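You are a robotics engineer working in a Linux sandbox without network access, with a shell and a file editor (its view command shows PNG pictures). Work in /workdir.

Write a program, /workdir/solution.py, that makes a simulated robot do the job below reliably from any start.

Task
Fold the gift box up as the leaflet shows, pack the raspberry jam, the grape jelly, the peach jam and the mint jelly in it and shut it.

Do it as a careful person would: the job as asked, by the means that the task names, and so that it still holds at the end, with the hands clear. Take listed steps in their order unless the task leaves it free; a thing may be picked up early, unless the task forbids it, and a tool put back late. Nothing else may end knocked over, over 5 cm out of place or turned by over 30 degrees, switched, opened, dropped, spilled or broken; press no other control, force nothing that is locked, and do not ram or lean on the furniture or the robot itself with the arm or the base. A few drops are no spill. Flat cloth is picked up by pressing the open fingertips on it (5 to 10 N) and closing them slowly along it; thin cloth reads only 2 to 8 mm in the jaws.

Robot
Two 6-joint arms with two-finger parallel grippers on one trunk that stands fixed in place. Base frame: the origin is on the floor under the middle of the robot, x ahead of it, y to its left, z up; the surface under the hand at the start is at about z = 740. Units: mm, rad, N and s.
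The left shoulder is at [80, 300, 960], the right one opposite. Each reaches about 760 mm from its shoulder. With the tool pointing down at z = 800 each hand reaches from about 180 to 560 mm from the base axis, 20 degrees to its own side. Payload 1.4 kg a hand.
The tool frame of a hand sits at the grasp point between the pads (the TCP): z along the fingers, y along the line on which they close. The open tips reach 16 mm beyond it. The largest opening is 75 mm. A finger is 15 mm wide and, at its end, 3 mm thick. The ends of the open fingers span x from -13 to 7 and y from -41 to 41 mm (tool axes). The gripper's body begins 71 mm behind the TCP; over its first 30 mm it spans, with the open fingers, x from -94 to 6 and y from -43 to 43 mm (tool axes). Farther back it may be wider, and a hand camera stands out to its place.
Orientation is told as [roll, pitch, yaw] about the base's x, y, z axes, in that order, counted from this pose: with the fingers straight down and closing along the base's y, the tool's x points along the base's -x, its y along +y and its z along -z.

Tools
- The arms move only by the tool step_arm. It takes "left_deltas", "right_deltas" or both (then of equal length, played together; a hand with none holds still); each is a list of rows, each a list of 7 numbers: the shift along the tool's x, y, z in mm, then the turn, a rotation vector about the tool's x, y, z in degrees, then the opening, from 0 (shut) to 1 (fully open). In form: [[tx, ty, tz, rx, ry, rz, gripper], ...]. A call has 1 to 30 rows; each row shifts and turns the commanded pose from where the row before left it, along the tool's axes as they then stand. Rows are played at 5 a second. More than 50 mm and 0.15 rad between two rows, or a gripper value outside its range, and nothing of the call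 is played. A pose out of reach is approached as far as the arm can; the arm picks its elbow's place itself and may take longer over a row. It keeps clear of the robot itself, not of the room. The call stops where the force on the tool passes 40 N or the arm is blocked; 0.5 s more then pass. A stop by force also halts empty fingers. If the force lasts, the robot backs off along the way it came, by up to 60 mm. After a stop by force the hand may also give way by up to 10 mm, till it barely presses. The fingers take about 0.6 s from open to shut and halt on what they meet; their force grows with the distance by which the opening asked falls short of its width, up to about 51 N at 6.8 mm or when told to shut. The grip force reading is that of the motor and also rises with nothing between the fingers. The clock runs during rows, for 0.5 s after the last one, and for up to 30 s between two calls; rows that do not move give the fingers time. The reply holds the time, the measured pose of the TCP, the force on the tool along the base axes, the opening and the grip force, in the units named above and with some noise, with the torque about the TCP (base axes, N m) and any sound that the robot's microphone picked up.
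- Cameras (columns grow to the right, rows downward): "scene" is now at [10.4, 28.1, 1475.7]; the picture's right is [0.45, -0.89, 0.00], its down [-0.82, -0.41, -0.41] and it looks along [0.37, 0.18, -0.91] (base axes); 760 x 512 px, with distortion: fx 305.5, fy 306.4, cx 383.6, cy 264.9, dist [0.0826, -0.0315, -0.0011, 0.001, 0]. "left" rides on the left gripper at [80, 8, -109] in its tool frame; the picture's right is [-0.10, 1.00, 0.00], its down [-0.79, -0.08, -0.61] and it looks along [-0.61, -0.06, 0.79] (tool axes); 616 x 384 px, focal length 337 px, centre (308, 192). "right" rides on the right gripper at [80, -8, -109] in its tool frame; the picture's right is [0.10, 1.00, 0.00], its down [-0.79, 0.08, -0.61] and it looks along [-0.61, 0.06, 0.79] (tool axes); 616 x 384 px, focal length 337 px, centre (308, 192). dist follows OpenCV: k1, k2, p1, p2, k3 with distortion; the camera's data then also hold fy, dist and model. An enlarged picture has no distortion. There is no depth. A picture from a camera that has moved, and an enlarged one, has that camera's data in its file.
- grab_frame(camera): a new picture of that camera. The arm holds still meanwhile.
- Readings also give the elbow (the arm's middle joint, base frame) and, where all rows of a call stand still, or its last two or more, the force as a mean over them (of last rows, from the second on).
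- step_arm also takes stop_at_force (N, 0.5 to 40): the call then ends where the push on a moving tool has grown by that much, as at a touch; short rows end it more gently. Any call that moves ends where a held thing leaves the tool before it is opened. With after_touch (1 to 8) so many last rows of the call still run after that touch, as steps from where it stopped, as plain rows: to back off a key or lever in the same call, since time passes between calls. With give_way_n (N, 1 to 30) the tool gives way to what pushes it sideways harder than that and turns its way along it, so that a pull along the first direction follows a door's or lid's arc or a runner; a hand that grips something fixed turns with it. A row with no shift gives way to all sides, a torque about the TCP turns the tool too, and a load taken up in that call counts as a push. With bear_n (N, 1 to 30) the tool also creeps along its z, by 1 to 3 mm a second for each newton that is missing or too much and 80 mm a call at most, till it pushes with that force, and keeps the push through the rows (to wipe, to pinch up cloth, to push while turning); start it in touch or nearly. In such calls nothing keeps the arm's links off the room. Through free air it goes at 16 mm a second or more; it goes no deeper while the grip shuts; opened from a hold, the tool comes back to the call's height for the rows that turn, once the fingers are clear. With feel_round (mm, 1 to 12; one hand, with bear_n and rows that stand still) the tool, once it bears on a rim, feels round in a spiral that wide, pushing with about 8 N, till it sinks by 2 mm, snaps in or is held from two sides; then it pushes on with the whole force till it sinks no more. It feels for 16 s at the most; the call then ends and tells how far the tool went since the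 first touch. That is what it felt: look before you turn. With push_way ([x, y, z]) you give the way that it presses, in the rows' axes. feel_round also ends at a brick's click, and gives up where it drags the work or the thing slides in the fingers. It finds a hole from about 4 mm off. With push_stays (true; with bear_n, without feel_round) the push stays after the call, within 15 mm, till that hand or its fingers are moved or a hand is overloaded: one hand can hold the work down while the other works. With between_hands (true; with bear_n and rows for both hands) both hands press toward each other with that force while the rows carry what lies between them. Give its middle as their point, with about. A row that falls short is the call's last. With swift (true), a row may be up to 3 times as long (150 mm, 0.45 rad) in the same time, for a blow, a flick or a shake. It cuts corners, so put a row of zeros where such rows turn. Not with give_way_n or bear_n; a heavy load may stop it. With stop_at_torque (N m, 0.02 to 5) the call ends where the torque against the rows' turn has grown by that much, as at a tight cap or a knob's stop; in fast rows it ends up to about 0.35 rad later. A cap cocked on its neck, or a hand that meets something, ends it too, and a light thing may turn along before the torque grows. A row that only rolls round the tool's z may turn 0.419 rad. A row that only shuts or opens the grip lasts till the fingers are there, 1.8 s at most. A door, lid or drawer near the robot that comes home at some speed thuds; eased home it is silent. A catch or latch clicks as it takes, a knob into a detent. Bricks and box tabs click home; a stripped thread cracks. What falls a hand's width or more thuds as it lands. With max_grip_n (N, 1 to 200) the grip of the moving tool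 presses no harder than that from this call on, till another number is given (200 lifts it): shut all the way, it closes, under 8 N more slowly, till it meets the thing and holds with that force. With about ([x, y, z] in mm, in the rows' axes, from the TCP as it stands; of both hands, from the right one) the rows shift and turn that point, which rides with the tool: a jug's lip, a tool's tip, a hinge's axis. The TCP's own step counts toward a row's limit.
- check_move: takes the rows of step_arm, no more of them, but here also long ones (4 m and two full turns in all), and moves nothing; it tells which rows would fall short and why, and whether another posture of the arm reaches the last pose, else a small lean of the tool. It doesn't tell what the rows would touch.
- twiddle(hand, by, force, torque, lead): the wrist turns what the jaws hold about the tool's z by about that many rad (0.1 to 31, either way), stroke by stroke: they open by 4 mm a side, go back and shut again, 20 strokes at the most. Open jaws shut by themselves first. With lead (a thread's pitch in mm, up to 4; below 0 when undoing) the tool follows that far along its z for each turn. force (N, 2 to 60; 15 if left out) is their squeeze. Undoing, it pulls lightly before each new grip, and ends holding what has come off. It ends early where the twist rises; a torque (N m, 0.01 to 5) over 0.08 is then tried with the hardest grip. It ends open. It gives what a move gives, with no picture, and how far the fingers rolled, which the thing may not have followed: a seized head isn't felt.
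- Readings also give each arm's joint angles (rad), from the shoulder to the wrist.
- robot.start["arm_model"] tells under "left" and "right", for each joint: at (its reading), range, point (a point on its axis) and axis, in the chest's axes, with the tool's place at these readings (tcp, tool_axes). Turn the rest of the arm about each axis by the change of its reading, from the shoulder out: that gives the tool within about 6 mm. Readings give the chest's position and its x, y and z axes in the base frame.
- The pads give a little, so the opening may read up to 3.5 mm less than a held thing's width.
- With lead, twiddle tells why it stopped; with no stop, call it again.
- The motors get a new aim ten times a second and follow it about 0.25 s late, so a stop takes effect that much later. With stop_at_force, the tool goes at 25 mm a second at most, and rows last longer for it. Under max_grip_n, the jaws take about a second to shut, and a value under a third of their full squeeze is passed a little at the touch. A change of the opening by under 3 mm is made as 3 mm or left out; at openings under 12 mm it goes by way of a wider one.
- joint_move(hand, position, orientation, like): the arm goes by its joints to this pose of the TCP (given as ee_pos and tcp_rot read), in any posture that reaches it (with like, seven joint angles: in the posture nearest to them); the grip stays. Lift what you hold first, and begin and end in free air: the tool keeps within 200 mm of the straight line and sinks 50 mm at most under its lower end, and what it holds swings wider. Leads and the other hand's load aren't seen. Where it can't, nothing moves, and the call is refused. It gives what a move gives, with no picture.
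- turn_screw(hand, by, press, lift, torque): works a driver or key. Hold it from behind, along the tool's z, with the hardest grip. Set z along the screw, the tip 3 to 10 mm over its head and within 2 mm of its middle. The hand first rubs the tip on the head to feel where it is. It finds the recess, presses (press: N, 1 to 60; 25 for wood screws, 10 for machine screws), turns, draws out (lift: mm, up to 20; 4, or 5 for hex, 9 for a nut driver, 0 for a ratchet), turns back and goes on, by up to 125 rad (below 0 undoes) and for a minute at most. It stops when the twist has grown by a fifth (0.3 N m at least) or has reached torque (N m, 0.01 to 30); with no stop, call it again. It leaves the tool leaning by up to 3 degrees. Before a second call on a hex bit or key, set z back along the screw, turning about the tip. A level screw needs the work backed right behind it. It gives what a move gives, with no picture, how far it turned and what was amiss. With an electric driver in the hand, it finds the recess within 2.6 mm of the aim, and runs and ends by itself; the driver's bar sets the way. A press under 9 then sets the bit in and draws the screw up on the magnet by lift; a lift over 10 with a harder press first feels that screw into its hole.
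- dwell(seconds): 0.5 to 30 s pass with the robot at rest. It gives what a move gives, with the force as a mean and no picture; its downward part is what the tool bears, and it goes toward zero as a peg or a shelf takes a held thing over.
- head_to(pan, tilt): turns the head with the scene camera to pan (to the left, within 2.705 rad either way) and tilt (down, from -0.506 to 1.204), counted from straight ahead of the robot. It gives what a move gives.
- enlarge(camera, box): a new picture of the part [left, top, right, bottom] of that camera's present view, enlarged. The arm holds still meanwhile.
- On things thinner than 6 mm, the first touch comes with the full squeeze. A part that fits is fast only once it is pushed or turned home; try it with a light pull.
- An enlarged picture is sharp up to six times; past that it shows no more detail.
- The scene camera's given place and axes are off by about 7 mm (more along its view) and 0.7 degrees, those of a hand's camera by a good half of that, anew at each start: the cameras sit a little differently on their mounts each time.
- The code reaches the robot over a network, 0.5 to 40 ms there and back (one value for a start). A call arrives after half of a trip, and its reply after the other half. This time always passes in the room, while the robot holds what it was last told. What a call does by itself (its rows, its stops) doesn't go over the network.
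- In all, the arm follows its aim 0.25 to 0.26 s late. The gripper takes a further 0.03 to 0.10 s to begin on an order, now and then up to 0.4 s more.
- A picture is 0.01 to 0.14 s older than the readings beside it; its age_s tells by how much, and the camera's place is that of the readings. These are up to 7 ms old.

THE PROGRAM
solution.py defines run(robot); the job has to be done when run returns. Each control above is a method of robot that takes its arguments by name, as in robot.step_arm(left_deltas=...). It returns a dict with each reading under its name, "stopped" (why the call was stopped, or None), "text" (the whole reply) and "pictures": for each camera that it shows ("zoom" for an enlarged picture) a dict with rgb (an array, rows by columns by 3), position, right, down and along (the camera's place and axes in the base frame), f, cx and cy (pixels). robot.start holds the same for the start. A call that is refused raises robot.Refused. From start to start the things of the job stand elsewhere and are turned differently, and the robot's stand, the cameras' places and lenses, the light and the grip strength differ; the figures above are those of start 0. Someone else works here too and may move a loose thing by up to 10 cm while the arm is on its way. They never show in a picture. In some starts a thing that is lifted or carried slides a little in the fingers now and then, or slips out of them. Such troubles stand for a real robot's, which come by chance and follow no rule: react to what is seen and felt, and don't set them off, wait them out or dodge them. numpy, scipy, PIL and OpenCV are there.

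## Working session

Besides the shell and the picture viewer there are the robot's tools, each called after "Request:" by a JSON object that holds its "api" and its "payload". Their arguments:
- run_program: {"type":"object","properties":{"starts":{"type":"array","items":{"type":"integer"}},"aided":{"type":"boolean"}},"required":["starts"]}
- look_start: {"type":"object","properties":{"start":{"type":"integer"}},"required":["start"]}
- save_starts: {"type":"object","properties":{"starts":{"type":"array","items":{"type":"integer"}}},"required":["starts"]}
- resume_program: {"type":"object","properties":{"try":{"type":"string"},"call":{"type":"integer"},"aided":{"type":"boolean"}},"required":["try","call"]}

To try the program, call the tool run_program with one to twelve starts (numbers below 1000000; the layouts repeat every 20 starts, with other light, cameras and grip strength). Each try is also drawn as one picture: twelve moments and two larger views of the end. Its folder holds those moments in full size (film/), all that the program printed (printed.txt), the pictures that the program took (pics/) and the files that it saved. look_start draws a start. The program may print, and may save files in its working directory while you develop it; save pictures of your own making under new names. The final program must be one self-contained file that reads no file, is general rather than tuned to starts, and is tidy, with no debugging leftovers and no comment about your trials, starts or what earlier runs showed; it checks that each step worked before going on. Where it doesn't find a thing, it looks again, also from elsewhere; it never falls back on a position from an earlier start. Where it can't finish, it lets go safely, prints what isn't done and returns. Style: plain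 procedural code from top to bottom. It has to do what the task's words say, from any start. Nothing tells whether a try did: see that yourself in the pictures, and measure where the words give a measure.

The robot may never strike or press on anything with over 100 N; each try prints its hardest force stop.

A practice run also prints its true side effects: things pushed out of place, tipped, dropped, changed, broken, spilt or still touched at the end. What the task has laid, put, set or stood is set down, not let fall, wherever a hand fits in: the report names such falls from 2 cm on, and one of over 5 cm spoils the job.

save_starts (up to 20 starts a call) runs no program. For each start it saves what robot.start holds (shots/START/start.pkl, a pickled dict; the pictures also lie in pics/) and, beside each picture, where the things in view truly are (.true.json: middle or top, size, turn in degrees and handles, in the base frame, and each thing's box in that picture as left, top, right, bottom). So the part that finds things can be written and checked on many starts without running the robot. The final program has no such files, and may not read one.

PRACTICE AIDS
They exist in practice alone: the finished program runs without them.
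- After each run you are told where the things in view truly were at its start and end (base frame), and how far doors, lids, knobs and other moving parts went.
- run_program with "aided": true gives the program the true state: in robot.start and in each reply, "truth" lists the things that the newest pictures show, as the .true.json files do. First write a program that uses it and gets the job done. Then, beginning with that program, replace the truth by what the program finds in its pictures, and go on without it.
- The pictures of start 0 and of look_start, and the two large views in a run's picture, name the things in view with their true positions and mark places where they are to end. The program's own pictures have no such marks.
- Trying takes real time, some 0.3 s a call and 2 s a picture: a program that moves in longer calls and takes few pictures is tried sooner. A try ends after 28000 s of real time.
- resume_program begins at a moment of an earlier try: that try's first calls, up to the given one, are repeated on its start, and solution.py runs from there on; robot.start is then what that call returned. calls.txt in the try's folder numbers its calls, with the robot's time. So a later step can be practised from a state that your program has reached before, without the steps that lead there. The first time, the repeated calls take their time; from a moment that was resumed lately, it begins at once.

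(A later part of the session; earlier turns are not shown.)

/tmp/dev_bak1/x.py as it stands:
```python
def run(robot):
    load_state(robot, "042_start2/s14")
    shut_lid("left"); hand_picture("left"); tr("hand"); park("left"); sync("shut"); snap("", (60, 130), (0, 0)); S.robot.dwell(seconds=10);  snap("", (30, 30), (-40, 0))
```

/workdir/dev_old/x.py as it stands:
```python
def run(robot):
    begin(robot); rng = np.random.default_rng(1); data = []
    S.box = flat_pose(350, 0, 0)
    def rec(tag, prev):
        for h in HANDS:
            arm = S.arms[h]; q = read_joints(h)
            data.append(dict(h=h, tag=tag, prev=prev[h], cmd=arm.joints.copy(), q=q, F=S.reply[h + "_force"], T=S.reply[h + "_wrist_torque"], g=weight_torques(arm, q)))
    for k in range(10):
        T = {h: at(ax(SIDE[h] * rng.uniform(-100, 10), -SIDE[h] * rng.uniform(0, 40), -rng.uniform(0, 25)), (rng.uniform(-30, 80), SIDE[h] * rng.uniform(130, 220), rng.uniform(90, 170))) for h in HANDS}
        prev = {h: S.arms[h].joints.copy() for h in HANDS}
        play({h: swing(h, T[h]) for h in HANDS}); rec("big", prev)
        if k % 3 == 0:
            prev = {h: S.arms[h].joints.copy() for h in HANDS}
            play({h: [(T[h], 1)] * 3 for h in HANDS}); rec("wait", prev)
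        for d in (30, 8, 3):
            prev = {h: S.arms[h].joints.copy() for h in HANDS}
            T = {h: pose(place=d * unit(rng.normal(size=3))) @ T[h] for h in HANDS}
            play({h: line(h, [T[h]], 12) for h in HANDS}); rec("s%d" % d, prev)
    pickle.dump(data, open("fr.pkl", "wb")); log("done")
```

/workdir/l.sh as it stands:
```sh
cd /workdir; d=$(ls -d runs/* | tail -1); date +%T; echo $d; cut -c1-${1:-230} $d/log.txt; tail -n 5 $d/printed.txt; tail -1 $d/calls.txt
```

Request:
{"api": "resume_program", "payload": {"try": "062_start57", "call": 397, "aided": true}}

```text
start 57: the program ran to its end; ended at 687 s after 86 calls; force stops 0; side effects: none; picture: runs/064_start57/film.png
truly, at the start (base frame, mm): gift box middle [283.0, 57.0, 741.0], turned -111.0 degrees; raspberry jam middle [447.0, 472.0, 761.0], turned -40.0 degrees; gift box inside top [286.0, 55.0, 743.0], turned -111.0 degrees; grape jelly middle [342.0, 517.0, 761.0], turned 149.0 degrees; peach jam middle [295.0, -252.0, 761.0], turned 63.0 degrees; mint jelly middle [529.0, -60.0, 761.0], turned -118.0 degrees; gift box left front ear middle [266.0, 211.0, 741.0], turned to -0.0 degrees (shut 90.0, open 0.0); gift box left wall top middle [353.0, 235.0, 741.0], turned to -0.0 degrees (shut 90.0, open 0.0); gift box left inner wall middle [365.0, 268.0, 741.0], turned to -0.0 degrees (shut 90.0, open 0.0); gift box left outer wall middle [340.0, 202.0, 741.0], turned to -0.0 degrees (shut 90.0, open 0.0); gift box left back ear middle [400.0, 159.0, 741.0], turned to 0.0 degrees (shut 90.0, open 0.0); gift box right inner wall middle [200.0, -154.0, 741.0], turned to -0.0 degrees (shut 90.0, open 0.0); gift box front wall middle [214.0, 84.0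, 741.0], turned to -0.0 degrees (shut 90.0, open 0.0); gift box right lid wing middle [368.0, -122.0, 741.0], turned to 0.0 degrees (shut 90.0, open 0.0); gift box right wall top middle [213.0, -122.0, 741.0], turned to -0.0 degrees (shut 90.0, open 0.0); gift box right back ear middle [300.0, -98.0, 741.0], turned to 0.0 degrees (shut 90.0, open 0.0)
truly, at the end (base frame, mm): gift box middle [401.0, 1.0, 741.0], turned -91.0 degrees; raspberry jam middle [409.0, 80.0, 764.0], turned -41.0 degrees; gift box inside top [405.0, 1.0, 743.0], turned -91.0 degrees; grape jelly middle [411.0, 37.0, 764.0], turned -146.0 degrees; peach jam middle [418.0, -16.0, 764.0], turned 62.0 degrees; mint jelly middle [417.0, -68.0, 764.0], turned -119.0 degrees; gift box left lid wing middle [446.0, 136.0, 845.0], turned to 1.2 degrees (shut 90.0, open 0.0); gift box left wall top middle [402.0, 121.0, 806.0], turned to 93.9 degrees (shut 90.0, open 0.0); gift box right lid wing middle [443.0, -134.0, 845.0], turned to 0.0 degrees (shut 90.0, open 0.0); gift box right wall top middle [399.0, -119.0, 806.0], turned to 94.3 degrees (shut 90.0, open 0.0); gift box left outer wall middle [402.0, 125.0, 774.0], turned to 89.6 degrees (shut 90.0, open 0.0); gift box right outer wall middle [399.0, -122.0, 774.0], turned to 89.6 degrees (shut 90.0, open 0.0); gift box left inner wall middle [402.0, 118.0, 774.0], turned to 85.5 degrees (shut 90.0, open 0.0); gift box right inner wall middle [399.0, -115.0, 774.0], turned to 85.1 degrees (shut 90.0, open 0.0)
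truly, parts that move: gift box left front ear turns from 90 (shut) to 0 (open) degrees: -0 at the start, -0 to 89.3 on the way, 89.3 at the end; gift box left wall top turns from 90 (shut) to 0 (open) degrees: -0 at the start, -0 to 93.9 on the way, 93.9 at the end; gift box left inner wall turns from 90 (shut) to 0 (open) degrees: -0 at the start, -0 to 85.5 on the way, 85.5 at the end; gift box left outer wall turns from 90 (shut) to 0 (open) degrees: -0 at the start, -0 to 89.6 on the way, 89.6 at the end; gift box left back ear turns from 90 (shut) to 0 (open) degrees: 0 at the start, 0 to 0 on the way, 0 at the end; gift box right inner wall turns from 90 (shut) to 0 (open) degrees: -0 at the start, -0 to 85.1 on the way, 85.1 at the end; gift box front wall turns from 90 (shut) to 0 (open) degrees: -0 at the start, -0 to 90 on the way, 90 at the end; gift box right lid wing turns from 90 (shut) to 0 (open) degrees: 0 at the start, 0 to 0 on the way, 0 at the end
The box is folded, packed and shut.
```

```bash
cd /workdir && sh l.sh 130 | sed 's/  */ /g' | grep -v LOOK
```

```text
00:08:07
runs/064_start57
 571.9 jars {'p': '520,-314', 'm': '615,-315'} 303,334,240
 571.9 ===== pack all the jars 0
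 571.9 stand up 303,334,240 380,450 0
 576.0 seen 307,337,231
 581.0 jar l -93,334,14 e 0,-1,0 F 0,-1,1 g43 back=89 front=90 LI=86 LO=90 LT=94 RT=94 BOX 399,1,-1 
 592.5 packed ['r'] ['6,74']
 592.5 jars {'p': '520,-314', 'm': '615,-315'} 372,440,117
 592.5 SAVED pack_all_the_jars0 call 414
 592.5 ===== pack all the jars 1
 592.5 stand up 372,440,117 380,450 15
 599.0 seen 370,446,114
 604.0 jar l -30,441,14 e 0,-2,1 F 0,1,0 g42 RI=85 RO=90 
 617.8 packed ['r'] ['6,74']
 617.8 jars {'g': '378,450', 'p': '520,-314', 'm': '615,-315'} None
 617.8 SAVED pack_all_the_jars1 call 429
 617.8 ===== pack all the jars 2
 620.5 sight g 378,450 378,453
 621.8 sight g 378,453 378,452
 625.5 jar l -22,447,26 e 1,-1,1 F -2,0,2 g42 
 633.8 set l 10,29,28 e 2,-2,2 F -1,0,-1 g42 
 639.6 packed ['r', 'g'] ['8,27']
 639.6 jars {'p': '520,-314', 'm': '615,-315'} None
 639.6 SAVED pack_all_the_jars2 call 446
 639.6 ===== pack all the jars 3
 642.6 sight p 520,-314 517,-315
 643.8 sight p 517,-315 515,-315
 647.5 jar r 134,-316,28 e -1,1,-1 F 0,-1,0 g42 
 656.3 set r 17,-17,33 e -5,-1,-3 F -1,-2,4 g42 BOX 401,1,-1 
 663.4 packed ['r', 'g', 'p'] ['17,-17']
 663.4 jars {'m': '615,-315'} None
 663.4 SAVED pack_all_the_jars3 call 465
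 663.4 ===== pack all the jars 4
 666.9 sight m 615,-315 611,-316
 668.1 sight m 611,-316 609,-317
 671.8 jar r 222,-315,28 e 0,-1,-1 F 1,0,1 g42 
 680.6 set r 15,-69,33 e -3,1,-3 F 1,0,-1 g42 
 686.1 packed ['r', 'g', 'p', 'm'] ['17,-69']
 686.1 jars {} None
 686.1 SAVED pack_all_the_jars4 call 483
The box is folded, packed and shut.
483 686.7 s enlarge
```

```bash
cd /workdir && cat dev/x.py && printf 'def run(robot):\n    begin(Counted(robot))\n    work_through(STEPS)\n' > dev/x.py && sh b.sh && wc -l solution.py dev/*.py && cat b.sh r.sh
```

```text
def run(robot):
    load_state(robot, "062_start57/pack_the_raspberry_jam0"); S.robot.n = 397
    S.reply = {**S.reply, **robot.start}
    for h in HANDS: take_stock(h)
    work_through(STEPS[5:6])
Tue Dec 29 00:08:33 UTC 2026
  2215 solution.py
   378 dev/a_core.py
   317 dev/b_vision.py
   151 dev/b_wthings.py
    65 dev/c_0box.py
   155 dev/c_0look.py
   139 dev/c_1way.py
   236 dev/c_2jars.py
   390 dev/c_3fold.py
   133 dev/c_5lid.py
   145 dev/c_7main.py
    63 dev/calfit.py
    35 dev/calmodel.py
   103 dev/d_dev.py
    48 dev/dry.py
     4 dev/ed.py
    18 dev/geo.py
    61 dev/lib0.py
    22 dev/lidview.py
    26 dev/lookall.py
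    19 dev/looktest.py
     9 dev/lytest.py
    10 dev/mont.py
    73 dev/off.py
    15 dev/rect.py
    25 dev/rect2.py
    10 dev/showims.py
    18 dev/sighttest.py
     3 dev/x.py
    34 dev/x_cal.py
    34 dev/x_front.py
    28 dev/x_hand.py
  4982 total
cd /workdir; cat dev/a_core.py $(ls dev/b_*.py) $(ls dev/c_*.py 2>/dev/null) dev/d_dev.py dev/${1:-x}.py > solution.py; python3 -c "import ast;ast.parse(open('solution.py').read())"; date
# r.sh prefix : one-screen digest of a batch
cd /workdir; date +%T
for d in runs/$1_*; do echo "## $d t=$(tail -n 1 $d/log.txt | awk '{print $1}') $(tail -n 2 $d/printed.txt | cut -c1-140 | tr '\n' '|')"
grep -E "===== .* [1-9]$|TROUBLE|STOP|ENDED|tight|MISS" $d/log.txt | grep -v "left the tool" | sed 's/  */ /g; s/stopped in row//; s/the force on the tool passed its limit at//; s/(the readings.*//; s/out of reach, approached as far as the arm can//; s/=====/again:/; s/MISS \([a-z]*\).*/MISS \1/' | cut -c1-${2:-110} | awk '{k=$2 $3 $4 $5} k!=p{print} {p=k}' | head -${3:-14}; done
```

```bash
cd /workdir && cat dev/a_core.py dev/d_dev.py
```

```text
"""Fold a roll-end gift box, pack four jars in it and shut it.

Frames: "room" is the base frame as the cameras see it; "box" has its origin on the table under the
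middle of the box's floor, x toward the lid, y to the left and z up. Lengths are mm, angles degrees
unless they are joint angles or rotation vectors.
"""
import re
from contextlib import suppress
from functools import partial
from types import SimpleNamespace

import cv2
import numpy as np
from scipy.ndimage import map_coordinates
from scipy.optimize import least_squares, linear_sum_assignment
from scipy.spatial import cKDTree
from scipy.spatial.transform import Rotation

HANDS = ("left", "right")
SIDE = {"left": 1, "right": -1}
JOINTS = [0, 1, 3, 4, 5, 6]
TABLE = 740.0
DOWN = np.diag([-1.0, 1.0, -1.0])
FULL_GAP = 75.0
TIP_Z = 16.0
TIP = (0.0, 0.0, TIP_Z)

S = SimpleNamespace()


class Trouble(Exception):
    """A step could not be done."""


# ---------------------------------------------------------------- geometry

def turn(vector):
    vector = np.asarray(vector, float)
    angle = np.linalg.norm(vector)
    if angle < 1e-12:
        return np.eye(3)
    x, y, z = vector / angle
    cross = np.array([[0, -z, y], [z, 0, -x], [-y, x, 0]])
    return np.eye(3) + np.sin(angle) * cross + (1 - np.cos(angle)) * (cross @ cross)


def rotvec(matrix):
    return Rotation.from_matrix(matrix).as_rotvec()


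def rot_x(degrees):
    return turn([np.radians(degrees), 0, 0])


def rot_y(degrees):
    return turn([0, np.radians(degrees), 0])


def rot_z(degrees):
    return turn([0, 0, np.radians(degrees)])


def pose(axes=np.eye(3), place=(0, 0, 0)):
    matrix = np.eye(4)
    matrix[:3, :3] = axes
    matrix[:3, 3] = place
    return matrix


def inverse(frame):
    return pose(frame[:3, :3].T, -frame[:3, :3].T @ frame[:3, 3])


def carry(frame, points):
    return np.asarray(points, float) @ frame[:3, :3].T + frame[:3, 3]


def unit(vector):
    vector = np.asarray(vector, float)
    return vector / np.linalg.norm(vector, axis=-1, keepdims=True)


def nearest_rotation(matrix):
    u, _, v = np.linalg.svd(matrix)
    return u @ v


def flat_pose(x, y, yaw):
    return pose(rot_z(yaw), [x, y, TABLE])


def yaw_of(frame):
    return np.degrees(np.arctan2(frame[1, 0], frame[0, 0]))


def between(first, second, share):
    axes = first[:3, :3] @ turn(share * rotvec(first[:3, :3].T @ second[:3, :3]))
    return pose(axes, first[:3, 3] + share * (second[:3, 3] - first[:3, 3]))


def apart(first, second):
    """Distance (mm) and turn (degrees) between two poses."""
    return (np.linalg.norm(second[:3, 3] - first[:3, 3]),
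            np.degrees(np.linalg.norm(rotvec(first[:3, :3].T @ second[:3, :3]))))


# ---------------------------------------------------------------- arm model

# What an arm's calibration holds: joint offsets, sag per N m, shift and lean of its foot, and the
# turn and shift of its camera on the mount. First the usual value, then the usual spread.
OFFSET, SAG, FOOT, LEAN, EYE_TURN, EYE_SHIFT = (slice(0, 6), slice(6, 12), slice(12, 15), slice(15, 18),
                                                slice(18, 21), slice(21, 24))
USUAL = np.r_[np.zeros(6), 0, 0.04, 0.12, 0.45, 0.45, 0.3, np.zeros(12)]
SPREAD = np.r_[[3.0] * 6, 0.01, 0.05, 0.1, 0.15, 0.15, 0.15, [12.0] * 3, 0.4, 0.6, 0.4, [0.4] * 3, [4.0] * 3]
STIFFNESS = np.array([250.0, 300.0, 300.0, 14.0, 14.0, 10.0])


def load_arm(start, hand):
    model = start["arm_model"][hand]
    chest = np.round(start["chest position"])
    return SimpleNamespace(
        zero=np.array(model["at"])[JOINTS], limits=np.array(model["range"])[JOINTS],
        points=np.array(model["point"])[JOINTS] + chest, axes=unit(np.array(model["axis"])[JOINTS]),
        tool=pose(nearest_rotation(np.array(model["tool_axes"]).T), np.array(model["tcp"]) + chest),
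        fit=USUAL.copy(), eye=None, views=[], tips=[], lens=None, aim=None, sent=None, joints=None, bias=None, gap=FULL_GAP,
        load=None, taken_from=None)


def chain(arm, joints):
    """The tool's pose and each joint's point and axis by the maker's model."""
    axes, place, points, directions = np.eye(3), np.zeros(3), [], []
    for point, axis, angle in zip(arm.points, arm.axes, joints - arm.zero):
        points.append(axes @ point + place)
        directions.append(axes @ axis)
        step = turn(axis * angle)
        place = place + axes @ (point - step @ point)
        axes = axes @ step
    return pose(axes, place) @ arm.tool, np.array(points), np.array(directions)


def weight_torques(arm, joints):
    tool, points, axes = chain(arm, joints)
    middles = np.array([points[0], (points[1] + points[2]) / 2, (points[2] + points[3]) / 2, points[4], points[5],
                        carry(tool, [-35, 0, -90])])
    weights = np.array([0, 1.3, 1.0, 0.45, 0.4, 0.7]) * 9.81e-3
    arms = (weights[None, :, None] * (middles[None] - points[:, None]) * np.triu(np.ones((6, 6)))[..., None]).sum(1)
    return axes[:, 1] * arms[:, 0] - axes[:, 0] * arms[:, 1]


def foot_pose(arm, fit):
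    return pose(turn(np.radians(fit[LEAN])), arm.points[0] + fit[FOOT]) @ pose(place=-arm.points[0])


def joint_error(fit, torques):
    return np.radians(fit[OFFSET] + fit[SAG] * torques)


def true_pose(arm, joints, fit=None, torques=None):
    """Where the tool really is at these joint readings."""
    fit = arm.fit if fit is None else fit
    torques = weight_torques(arm, joints) if torques is None else torques
    return foot_pose(arm, fit) @ chain(arm, joints + joint_error(fit, torques))[0]


def solve(arm, target, joints, limits):
    """Joint angles that put the maker's model at the target, and what is left of the way there."""
    scale = np.array([1, 1, 1, 150, 150, 150.0])
    joints = joints.copy()
    for _ in range(40):
        tool, points, axes = chain(arm, joints)
        miss = np.r_[target[:3, 3] - tool[:3, 3], rotvec(target[:3, :3] @ tool[:3, :3].T)] * scale
        if np.linalg.norm(miss) < 0.03:
            break
        jacobian = np.vstack([np.cross(axes, tool[:3, 3] - points).T, axes.T]) * scale[:, None]
        step = np.linalg.solve(jacobian.T @ jacobian + 4 * np.eye(6), jacobian.T @ miss)
        joints = np.clip(joints + step * min(1, 0.4 / np.abs(step).max()), limits[:, 0], limits[:, 1])
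    return joints, np.linalg.norm(miss)


def joints_for(arm, target, near=None):
    """Joint readings at which the tool really is at the target, and by how much it misses."""
    near = arm.joints if near is None else near
    error = joint_error(arm.fit, weight_torques(arm, near))
    limits = arm.limits + error[:, None] + [0.02, -0.02]
    limits[2, 0] = 0.35
    joints, miss = solve(arm, inverse(foot_pose(arm, arm.fit)) @ target, near + error, limits)
    return joints - joint_error(arm.fit, weight_torques(arm, joints - error)), miss


def read_pose(hand):
    axes = Rotation.from_euler("xyz", S.reply[hand + "_tcp_rot"]).as_matrix() @ DOWN
    return pose(axes, S.reply[hand + "_ee_pos"])


def read_joints(hand):
    arm = S.arms[hand]
    return solve(arm, read_pose(hand), np.array(S.reply[hand + "_joint angles"])[JOINTS], arm.limits + [-1, 1])[0]


def load_torques(arm, joints, force, torque=(0, 0, 0), point=(0, 0, 0)):
    """Joint torques (N m) from a force at a point of the tool and a torque, both along the room's axes."""
    tool, points, axes = chain(arm, joints)
    return np.cross(axes, carry(tool, point) - points) @ force / 1000 + axes @ torque


def tool_now(hand, loaded=False):
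    arm, joints = S.arms[hand], read_joints(hand)
    torques = weight_torques(arm, joints)
    if loaded:
        torques = torques + load_torques(arm, joints, S.reply[hand + "_force"], S.reply[hand + "_wrist_torque"])
    return true_pose(arm, joints, torques=torques)


def strain(hand, target, force, point=TIP):
    """How far to overshoot each joint so that the tool, held at the target by what it touches, pushes with that force."""
    arm = S.arms[hand]
    torques = load_torques(arm, joints_for(arm, target)[0], S.box[:3, :3] @ force, point=point)
    return torques * (1 / STIFFNESS + np.radians(arm.fit[SAG]))


def trail(hand):
    """How far each joint stays behind what it was told."""
    arm = S.arms[hand]
    return arm.joints + arm.bias - read_joints(hand)


def gap_now(hand):
    return S.reply[hand + "_finger_gap"]


def felt(hand):
    """The force on the tool along the box's axes."""
    return S.box[:3, :3].T @ S.reply[hand + "_force"]


def where(hand, point=TIP):
    """Where a point of the tool is, in the box's frame."""
    return carry(inverse(S.box) @ tool_now(hand, True), point)


def take_stock(hand):
    """Start the commands afresh from where the hand stands."""
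    arm = S.arms[hand]
    arm.joints, arm.bias, arm.sent, arm.aim = read_joints(hand), np.zeros(6), read_pose(hand), tool_now(hand)


# ---------------------------------------------------------------- motion

def note(reply):
    """Keep the newest readings, and all that was said and heard."""
    S.reply = {**S.reply, **reply}
    S.heard += reply["text"]
    return reply


def wait(seconds):
    note(S.robot.dwell(seconds=seconds))


def row_toward(hand, frame, gap, bias):
    """The next row of a hand's command, which keeps just clear of the trunk."""
    arm = S.arms[hand]
    arm.aim, arm.gap, arm.bias = frame, gap, bias
    arm.joints, miss = joints_for(arm, frame)
    asked = np.clip(arm.joints + bias, arm.limits[:, 0] + 0.01, arm.limits[:, 1] - 0.01)
    if miss > 3: log("MISS", hand, miss, arm.joints)  # dev
    if miss > 40:
        raise Trouble("the " + hand + " arm can't reach there")
    step = inverse(arm.sent) @ pose(place=[np.clip(4 - trunk_room(hand, asked), 0, 14), 0, 0]) @ chain(arm, asked)[0]
    shift, spin = step[:3, 3], rotvec(step[:3, :3])
    share = min(1, 49.5 / (np.linalg.norm(shift) + 1e-9), 0.149 / (np.linalg.norm(spin) + 1e-9))
    arm.sent = arm.sent @ pose(turn(share * spin), share * shift)
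    return [round(float(value), 4) for value in (*(share * shift), *np.degrees(share * spin), np.clip(gap / FULL_GAP, 0, 1))]


def send(paths, options):
    """Send one call's rows. Returns why it ended early, or None."""
    states, rows = {hand: [dict(vars(S.arms[hand]))] for hand in paths}, {hand + "_deltas": [] for hand in paths}
    try:
        for hand, path in paths.items():
            for entry in path:
                rows[hand + "_deltas"].append(row_toward(hand, *entry))
                states[hand].append(dict(vars(S.arms[hand])))
        reply = note(S.robot.step_arm(**rows, **options))
    except (Trouble, S.robot.Refused) as reason:
        for hand in paths:
            vars(S.arms[hand]).update(states[hand][0])
        raise Trouble(str(reason))
    short = re.search(r"\w+ hand out of reach.*?row (\d+).*", reply["text"])
    for hand in HANDS:
        halted = reply["stopped"] and (hand in paths or "(" + hand + " hand)" in reply["stopped"])
        if halted or hand + " hand out of reach" in reply["text"]:
            take_stock(hand)
        elif short and hand in paths:
            vars(S.arms[hand]).update(states[hand][int(short.group(1))])
    return reply["stopped"] or (short and short.group())


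def play(paths, **options):
    """Play paths {hand: [(pose, gap, bias), ...]}, one entry a row.

    A call also ends where card slips from between the fingers, where a row falls short, and where a hand that only
    holds the box down is overloaded; then the rest is played. Any other stop is trouble.
    """
    length, first, halts = max(len(path) for path in paths.values()), 0, 0
    paths = {hand: path + path[-1:] * (length - len(path)) for hand, path in paths.items()}
    while first < length:
        holds = {hand: (arm.aim, arm.gap, 0.7 * arm.bias) for hand, arm in S.arms.items() if hand not in paths}
        halt = send({hand: path[first:first + 30] for hand, path in paths.items()}, options)
        if not halt:
            first += 30
            continue
        log("STOP", halt[:200 if "reach" in halt else 110])
        halts += 1
        row = re.search(r"row (\d+)", halt)
        holders = [hand for hand in holds if "(" + hand + " hand)" in halt]
        slipped = "left the tool" in halt and not any(S.arms[hand].load for hand in paths)
        if not row or halts > 3 or not (slipped or holders or "out of reach" in halt):
            raise Trouble(halt)
        for hand in holders:
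            play({hand: [holds[hand]] * 2})
        first += int(row.group(1)) - ("out of reach" not in halt)


def to(frame=None, gap=None, push=None, point=TIP, bias=None, pace=None):
    """A station of a path: a pose, a finger gap, and a push (box axes, at a point of the tool) or a joint bias."""
    return SimpleNamespace(frame=frame, gap=gap, push=push, point=point, bias=bias, pace=pace)


def line(hand, stations, pace=25.0, spin=7.0):
    """Rows along straight lines through stations or bare poses."""
    arm = S.arms[hand]
    here, gap, bias, rows = arm.aim, arm.gap, arm.bias, []
    for station in stations:
        station = to(station) if isinstance(station, np.ndarray) else station
        there = here if station.frame is None else station.frame
        new_gap = gap if station.gap is None else station.gap
        new_bias = np.zeros(6) if station.bias is None else station.bias
        if station.push is not None:
            new_bias = new_bias + strain(hand, there, station.push, station.point)
        distance, angle = apart(here, there)
        count = int(np.ceil(max(distance / (station.pace or pace), angle / spin, abs(new_gap - gap) / 25,
                                np.abs(new_bias - bias).max() / 0.05, 1)))
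        for share in np.arange(1, count + 1) / count:
            rows.append((between(here, there, share), gap + share * (new_gap - gap), bias + share * (new_bias - bias)))
        here, gap, bias = there, new_gap, new_bias
    return rows


def other(hand):
    return HANDS[hand == "left"]


def raised(frame, height):
    return pose(place=[0, 0, height]) @ frame


def backed(frame, distance):
    return frame @ pose(place=[0, 0, -distance])


def both(stations, pace=25.0, spin=7.0, **options):
    """Move both hands at once through stations(hand)."""
    play({hand: line(hand, stations(hand), pace, spin) for hand in HANDS}, **options)


def go(hand, *stations, pace=25.0, **options):
    play({hand: line(hand, stations, pace)}, **options)


def begin(robot):
    S.robot, S.reply, S.heard = robot, robot.start, ""
    S.box, S.angles, S.locked = None, {}, {}
    S.jars, S.lying, S.packed = {}, None, []
    S.leaflet = S.drawings = np.zeros((0, 3))
    S.arms = {hand: load_arm(robot.start, hand) for hand in HANDS}
    for hand in HANDS:
        take_stock(hand)


import pickle, time, os
np.set_printoptions(precision=1, suppress=True, linewidth=200)
def log(*a):
    s = "%6.1f " % S.reply["t"] + " ".join(("%.1f" % x if isinstance(x, float) else str(x)) for x in a)
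    with open("log.txt", "a") as f: f.write(s + "\n")
class Counted:
    def __init__(s, robot, n=0): s._r = robot; s.n = n; s.start = robot.start; s.Refused = robot.Refused
    def __getattr__(s, k):
        f = getattr(s._r, k)
        def g(*a, **kw):
            s.n += 1; return f(*a, **kw)
        return g
def save_state(name):
    d = {k: v for k, v in vars(S).items() if k not in ("robot",)}; d["calls"] = S.robot.n
    pickle.dump(d, open(name + ".pkl", "wb"))
    log("SAVED", name, "call", S.robot.n)
def load_state(robot, path):
    vars(S).update(pickle.load(open("/workdir/runs/" + path + ".pkl", "rb"))); S.robot = Counted(robot, S.calls)
    if not hasattr(S, "locked"): S.locked = {}; S.drawings = S.leaflet[sample(redness(S.wide), project(S.wide, S.wide["at"], S.leaflet)) > 0.12]
    S.lying = getattr(S, "lying", None)
    for a in S.arms.values(): a.load = getattr(a, "load", None)
    if not hasattr(S, "gains"): S.gains = {c: colour_gains({"rgb": cv2.imread("/workdir/runs/%s/pics/000_%s.png" % (path.split("/")[0], c))[..., ::-1]}) for c in ("scene", *HANDS)}
def reuse(robot, path):
    """take an earlier calibration of the same start"""
    begin(Counted(robot)); old = pickle.load(open("/workdir/runs/" + path + ".pkl", "rb"))
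    for k in ("box", "scene_error", "wide"): setattr(S, k, old[k])
    for h in HANDS:
        for k in ("fit", "eye"): setattr(S.arms[h], k, getattr(old["arms"][h], k))
        take_stock(h)
    S.robot.head_to(pan=0.0, tilt=1.12); S.angles = {}
def short(n):
    n = n.replace("gift box ", "").replace("wall top", "top").replace(" wall", "").replace("lid wing", "wing").replace(" flap", "")
    return n
def abbr(n): return "".join(w[0].upper() for w in n.split()) if " " in n else n
def truth_angles(): return {short(x["name"]): x["now"] for x in S.reply.get("truth", []) if "now" in x}
def tr(tag=""):
    b = [x for x in S.reply.get("truth", []) if x["name"] == "gift box"]
    log(tag, "TRUTH", (b[0]["centre"], b[0]["yaw"], b[0]["tilt"]) if b else "", ang())
SEEN = {}
def ang(*names):
    return " ".join("%s=%.0f" % (abbr(k), v) for k, v in sorted(truth_angles().items()) if k in names or not names and abs(v - SEEN.get(k, 0)) > 1.4 and SEEN.update({k: v}) is None)
def heard():
    s = [l for l in S.reply["text"].split("\n") if not l.startswith(("t:", "left_", "right_", "chest", "head", "left joints", "right joints", "stop"))]
    return " | ".join(x[:80] for x in s if x.strip())
def v3(v): return ','.join('%d' % round(x) for x in v)
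def st(h, tag="", point=TIP):
    B = inverse(S.box); now = where(h, point); aim = carry(B @ S.arms[h].aim, point)
    log(tag, h[0], v3(now), "e", v3(aim - now), "F", v3(felt(h)), "g%.0f" % gap_now(h), ang(), bx(), heard())
LASTBOX = [None]
def bx():
    b = [x for x in S.reply.get("truth", []) if x["name"] == "gift box"]
    if not b: return ""
    now = np.array([*b[0]["centre"][:2], (b[0]["yaw"] + 180) % 180 - 90])
    if LASTBOX[0] is not None and np.abs(now - LASTBOX[0]).max() < 2: return ""
    LASTBOX[0] = now; return "BOX " + v3(now)
def snap(tag="", r=(170, 260), c=(40, 0)):
    scene_picture(carry(S.box, [[c[0] + x, c[1] + y, 30] for x in (-r[0], r[0]) for y in (-r[1], r[1])])); tr(tag)
def cs(a): return np.cos(np.radians(a)), np.sin(np.radians(a))
def sync(tag=""):
    """box pose and angles from the truth"""
    snap(tag); t = {x["name"]: x for x in S.reply["truth"]}; S.angles.update(truth_angles())
    if "gift box" not in t: return log("no box in truth")
    b = t["gift box"]
    yaws = [b["yaw"] + 90 if b["yaw"] < 0 else b["yaw"] - 90]
    for n in ("gift box front wall", "gift box back wall"):
        if n in t: yaws.append(np.degrees(np.arctan(-t[n]["axis"][0] / t[n]["axis"][1])))
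    S.box = flat_pose(b["centre"][0], b["centre"][1], np.mean(yaws))
def true_jars():
    for x in S.reply["truth"]:
        if x["name"][-3:] in ("jam", "lly") and x["name"][0] in S.jars: S.jars[x["name"][0]] = tuple(x["centre"][:2])
def jars_now():
    log([(x["name"][:5], v3(carry(inverse(S.box), x["centre"]))) for x in S.reply["truth"] if x["name"][-3:] in ("jam", "lly")])
VERBOSE = False

def log_look(picture, guess, names):
    A = truth_angles(); b = [x for x in S.reply.get("truth", []) if x["name"] == "gift box"]
    box = flat_pose(*b[0]["centre"][:2], (b[0]["yaw"] + 180) % 180 - 90) if b else S.box
    pickle.dump(dict(picture=picture, guess=guess, names=names, box=box, angles=dict(S.angles), seen=A), open("look_%04d.pkl" % S.robot.n, "wb"))
    log("LOOK", v3([*S.box[:2, 3], yaw_of(S.box)]), "true", v3([*box[:2, 3], yaw_of(box)]), " ".join("%s=%.0f%s" % (abbr(k), v, "(%.0f)" % A[k] if k in A else "") for k, v in S.angles.items()
        if k in names or v and k in ("floor", "front", "back", "lid", "tuck") or k in A and abs(A[k] - v) > 8))


def peek(hand):
    h = other(hand); side = SIDE[hand]
    fly({h: at(tool_axes(90 * side, 22 * side), (-2, side * 30, 85))}, FULL_GAP)
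    p = hand_picture(h); u, v = project(p, p["at"], carry(S.box, [0, 115 * side, 5]))
    note(S.robot.enlarge(camera=h, box=[int(u - 48), int(v - 30), int(u + 48), int(v + 30)])); tr("peek")

def tab(hand, tag=""):
    A = truth_angles(); names = [hand + " " + n for n in ("outer", "top", "inner")]
    if not all(n in A for n in names): return log(tag, "tab unseen", list(A))
    p = carry(panel_frames({n: A[n] for n in names})[names[2]], [0, 261.3 * SIDE[hand], 1.5])
    log(tag, "tab y %.2f z %.2f" % (abs(p[1]), p[2]), "top %.1f" % A[names[1]], "hand", v3(where(hand)), "F", v3(felt(hand)), "g%.1f" % gap_now(hand), "N%.0f" % S.reply[hand + "_grip_force"], heard())

def auto_state(robot, name):
    import glob
    for f in sorted(glob.glob("/workdir/runs/*/%s.pkl" % name))[::-1]:
        r = pickle.load(open(f, "rb"))["reply"]
        if abs(r["t"] - robot.start["t"]) < 1.5 and np.allclose(r["left_joint angles"], robot.start["left_joint angles"], atol=0.004) and np.allclose(r["right_joint angles"], robot.start["right_joint angles"], atol=0.004):
            load_state(robot, f[14:-4]); return log("state", f)
    raise RuntimeError("no state")
```

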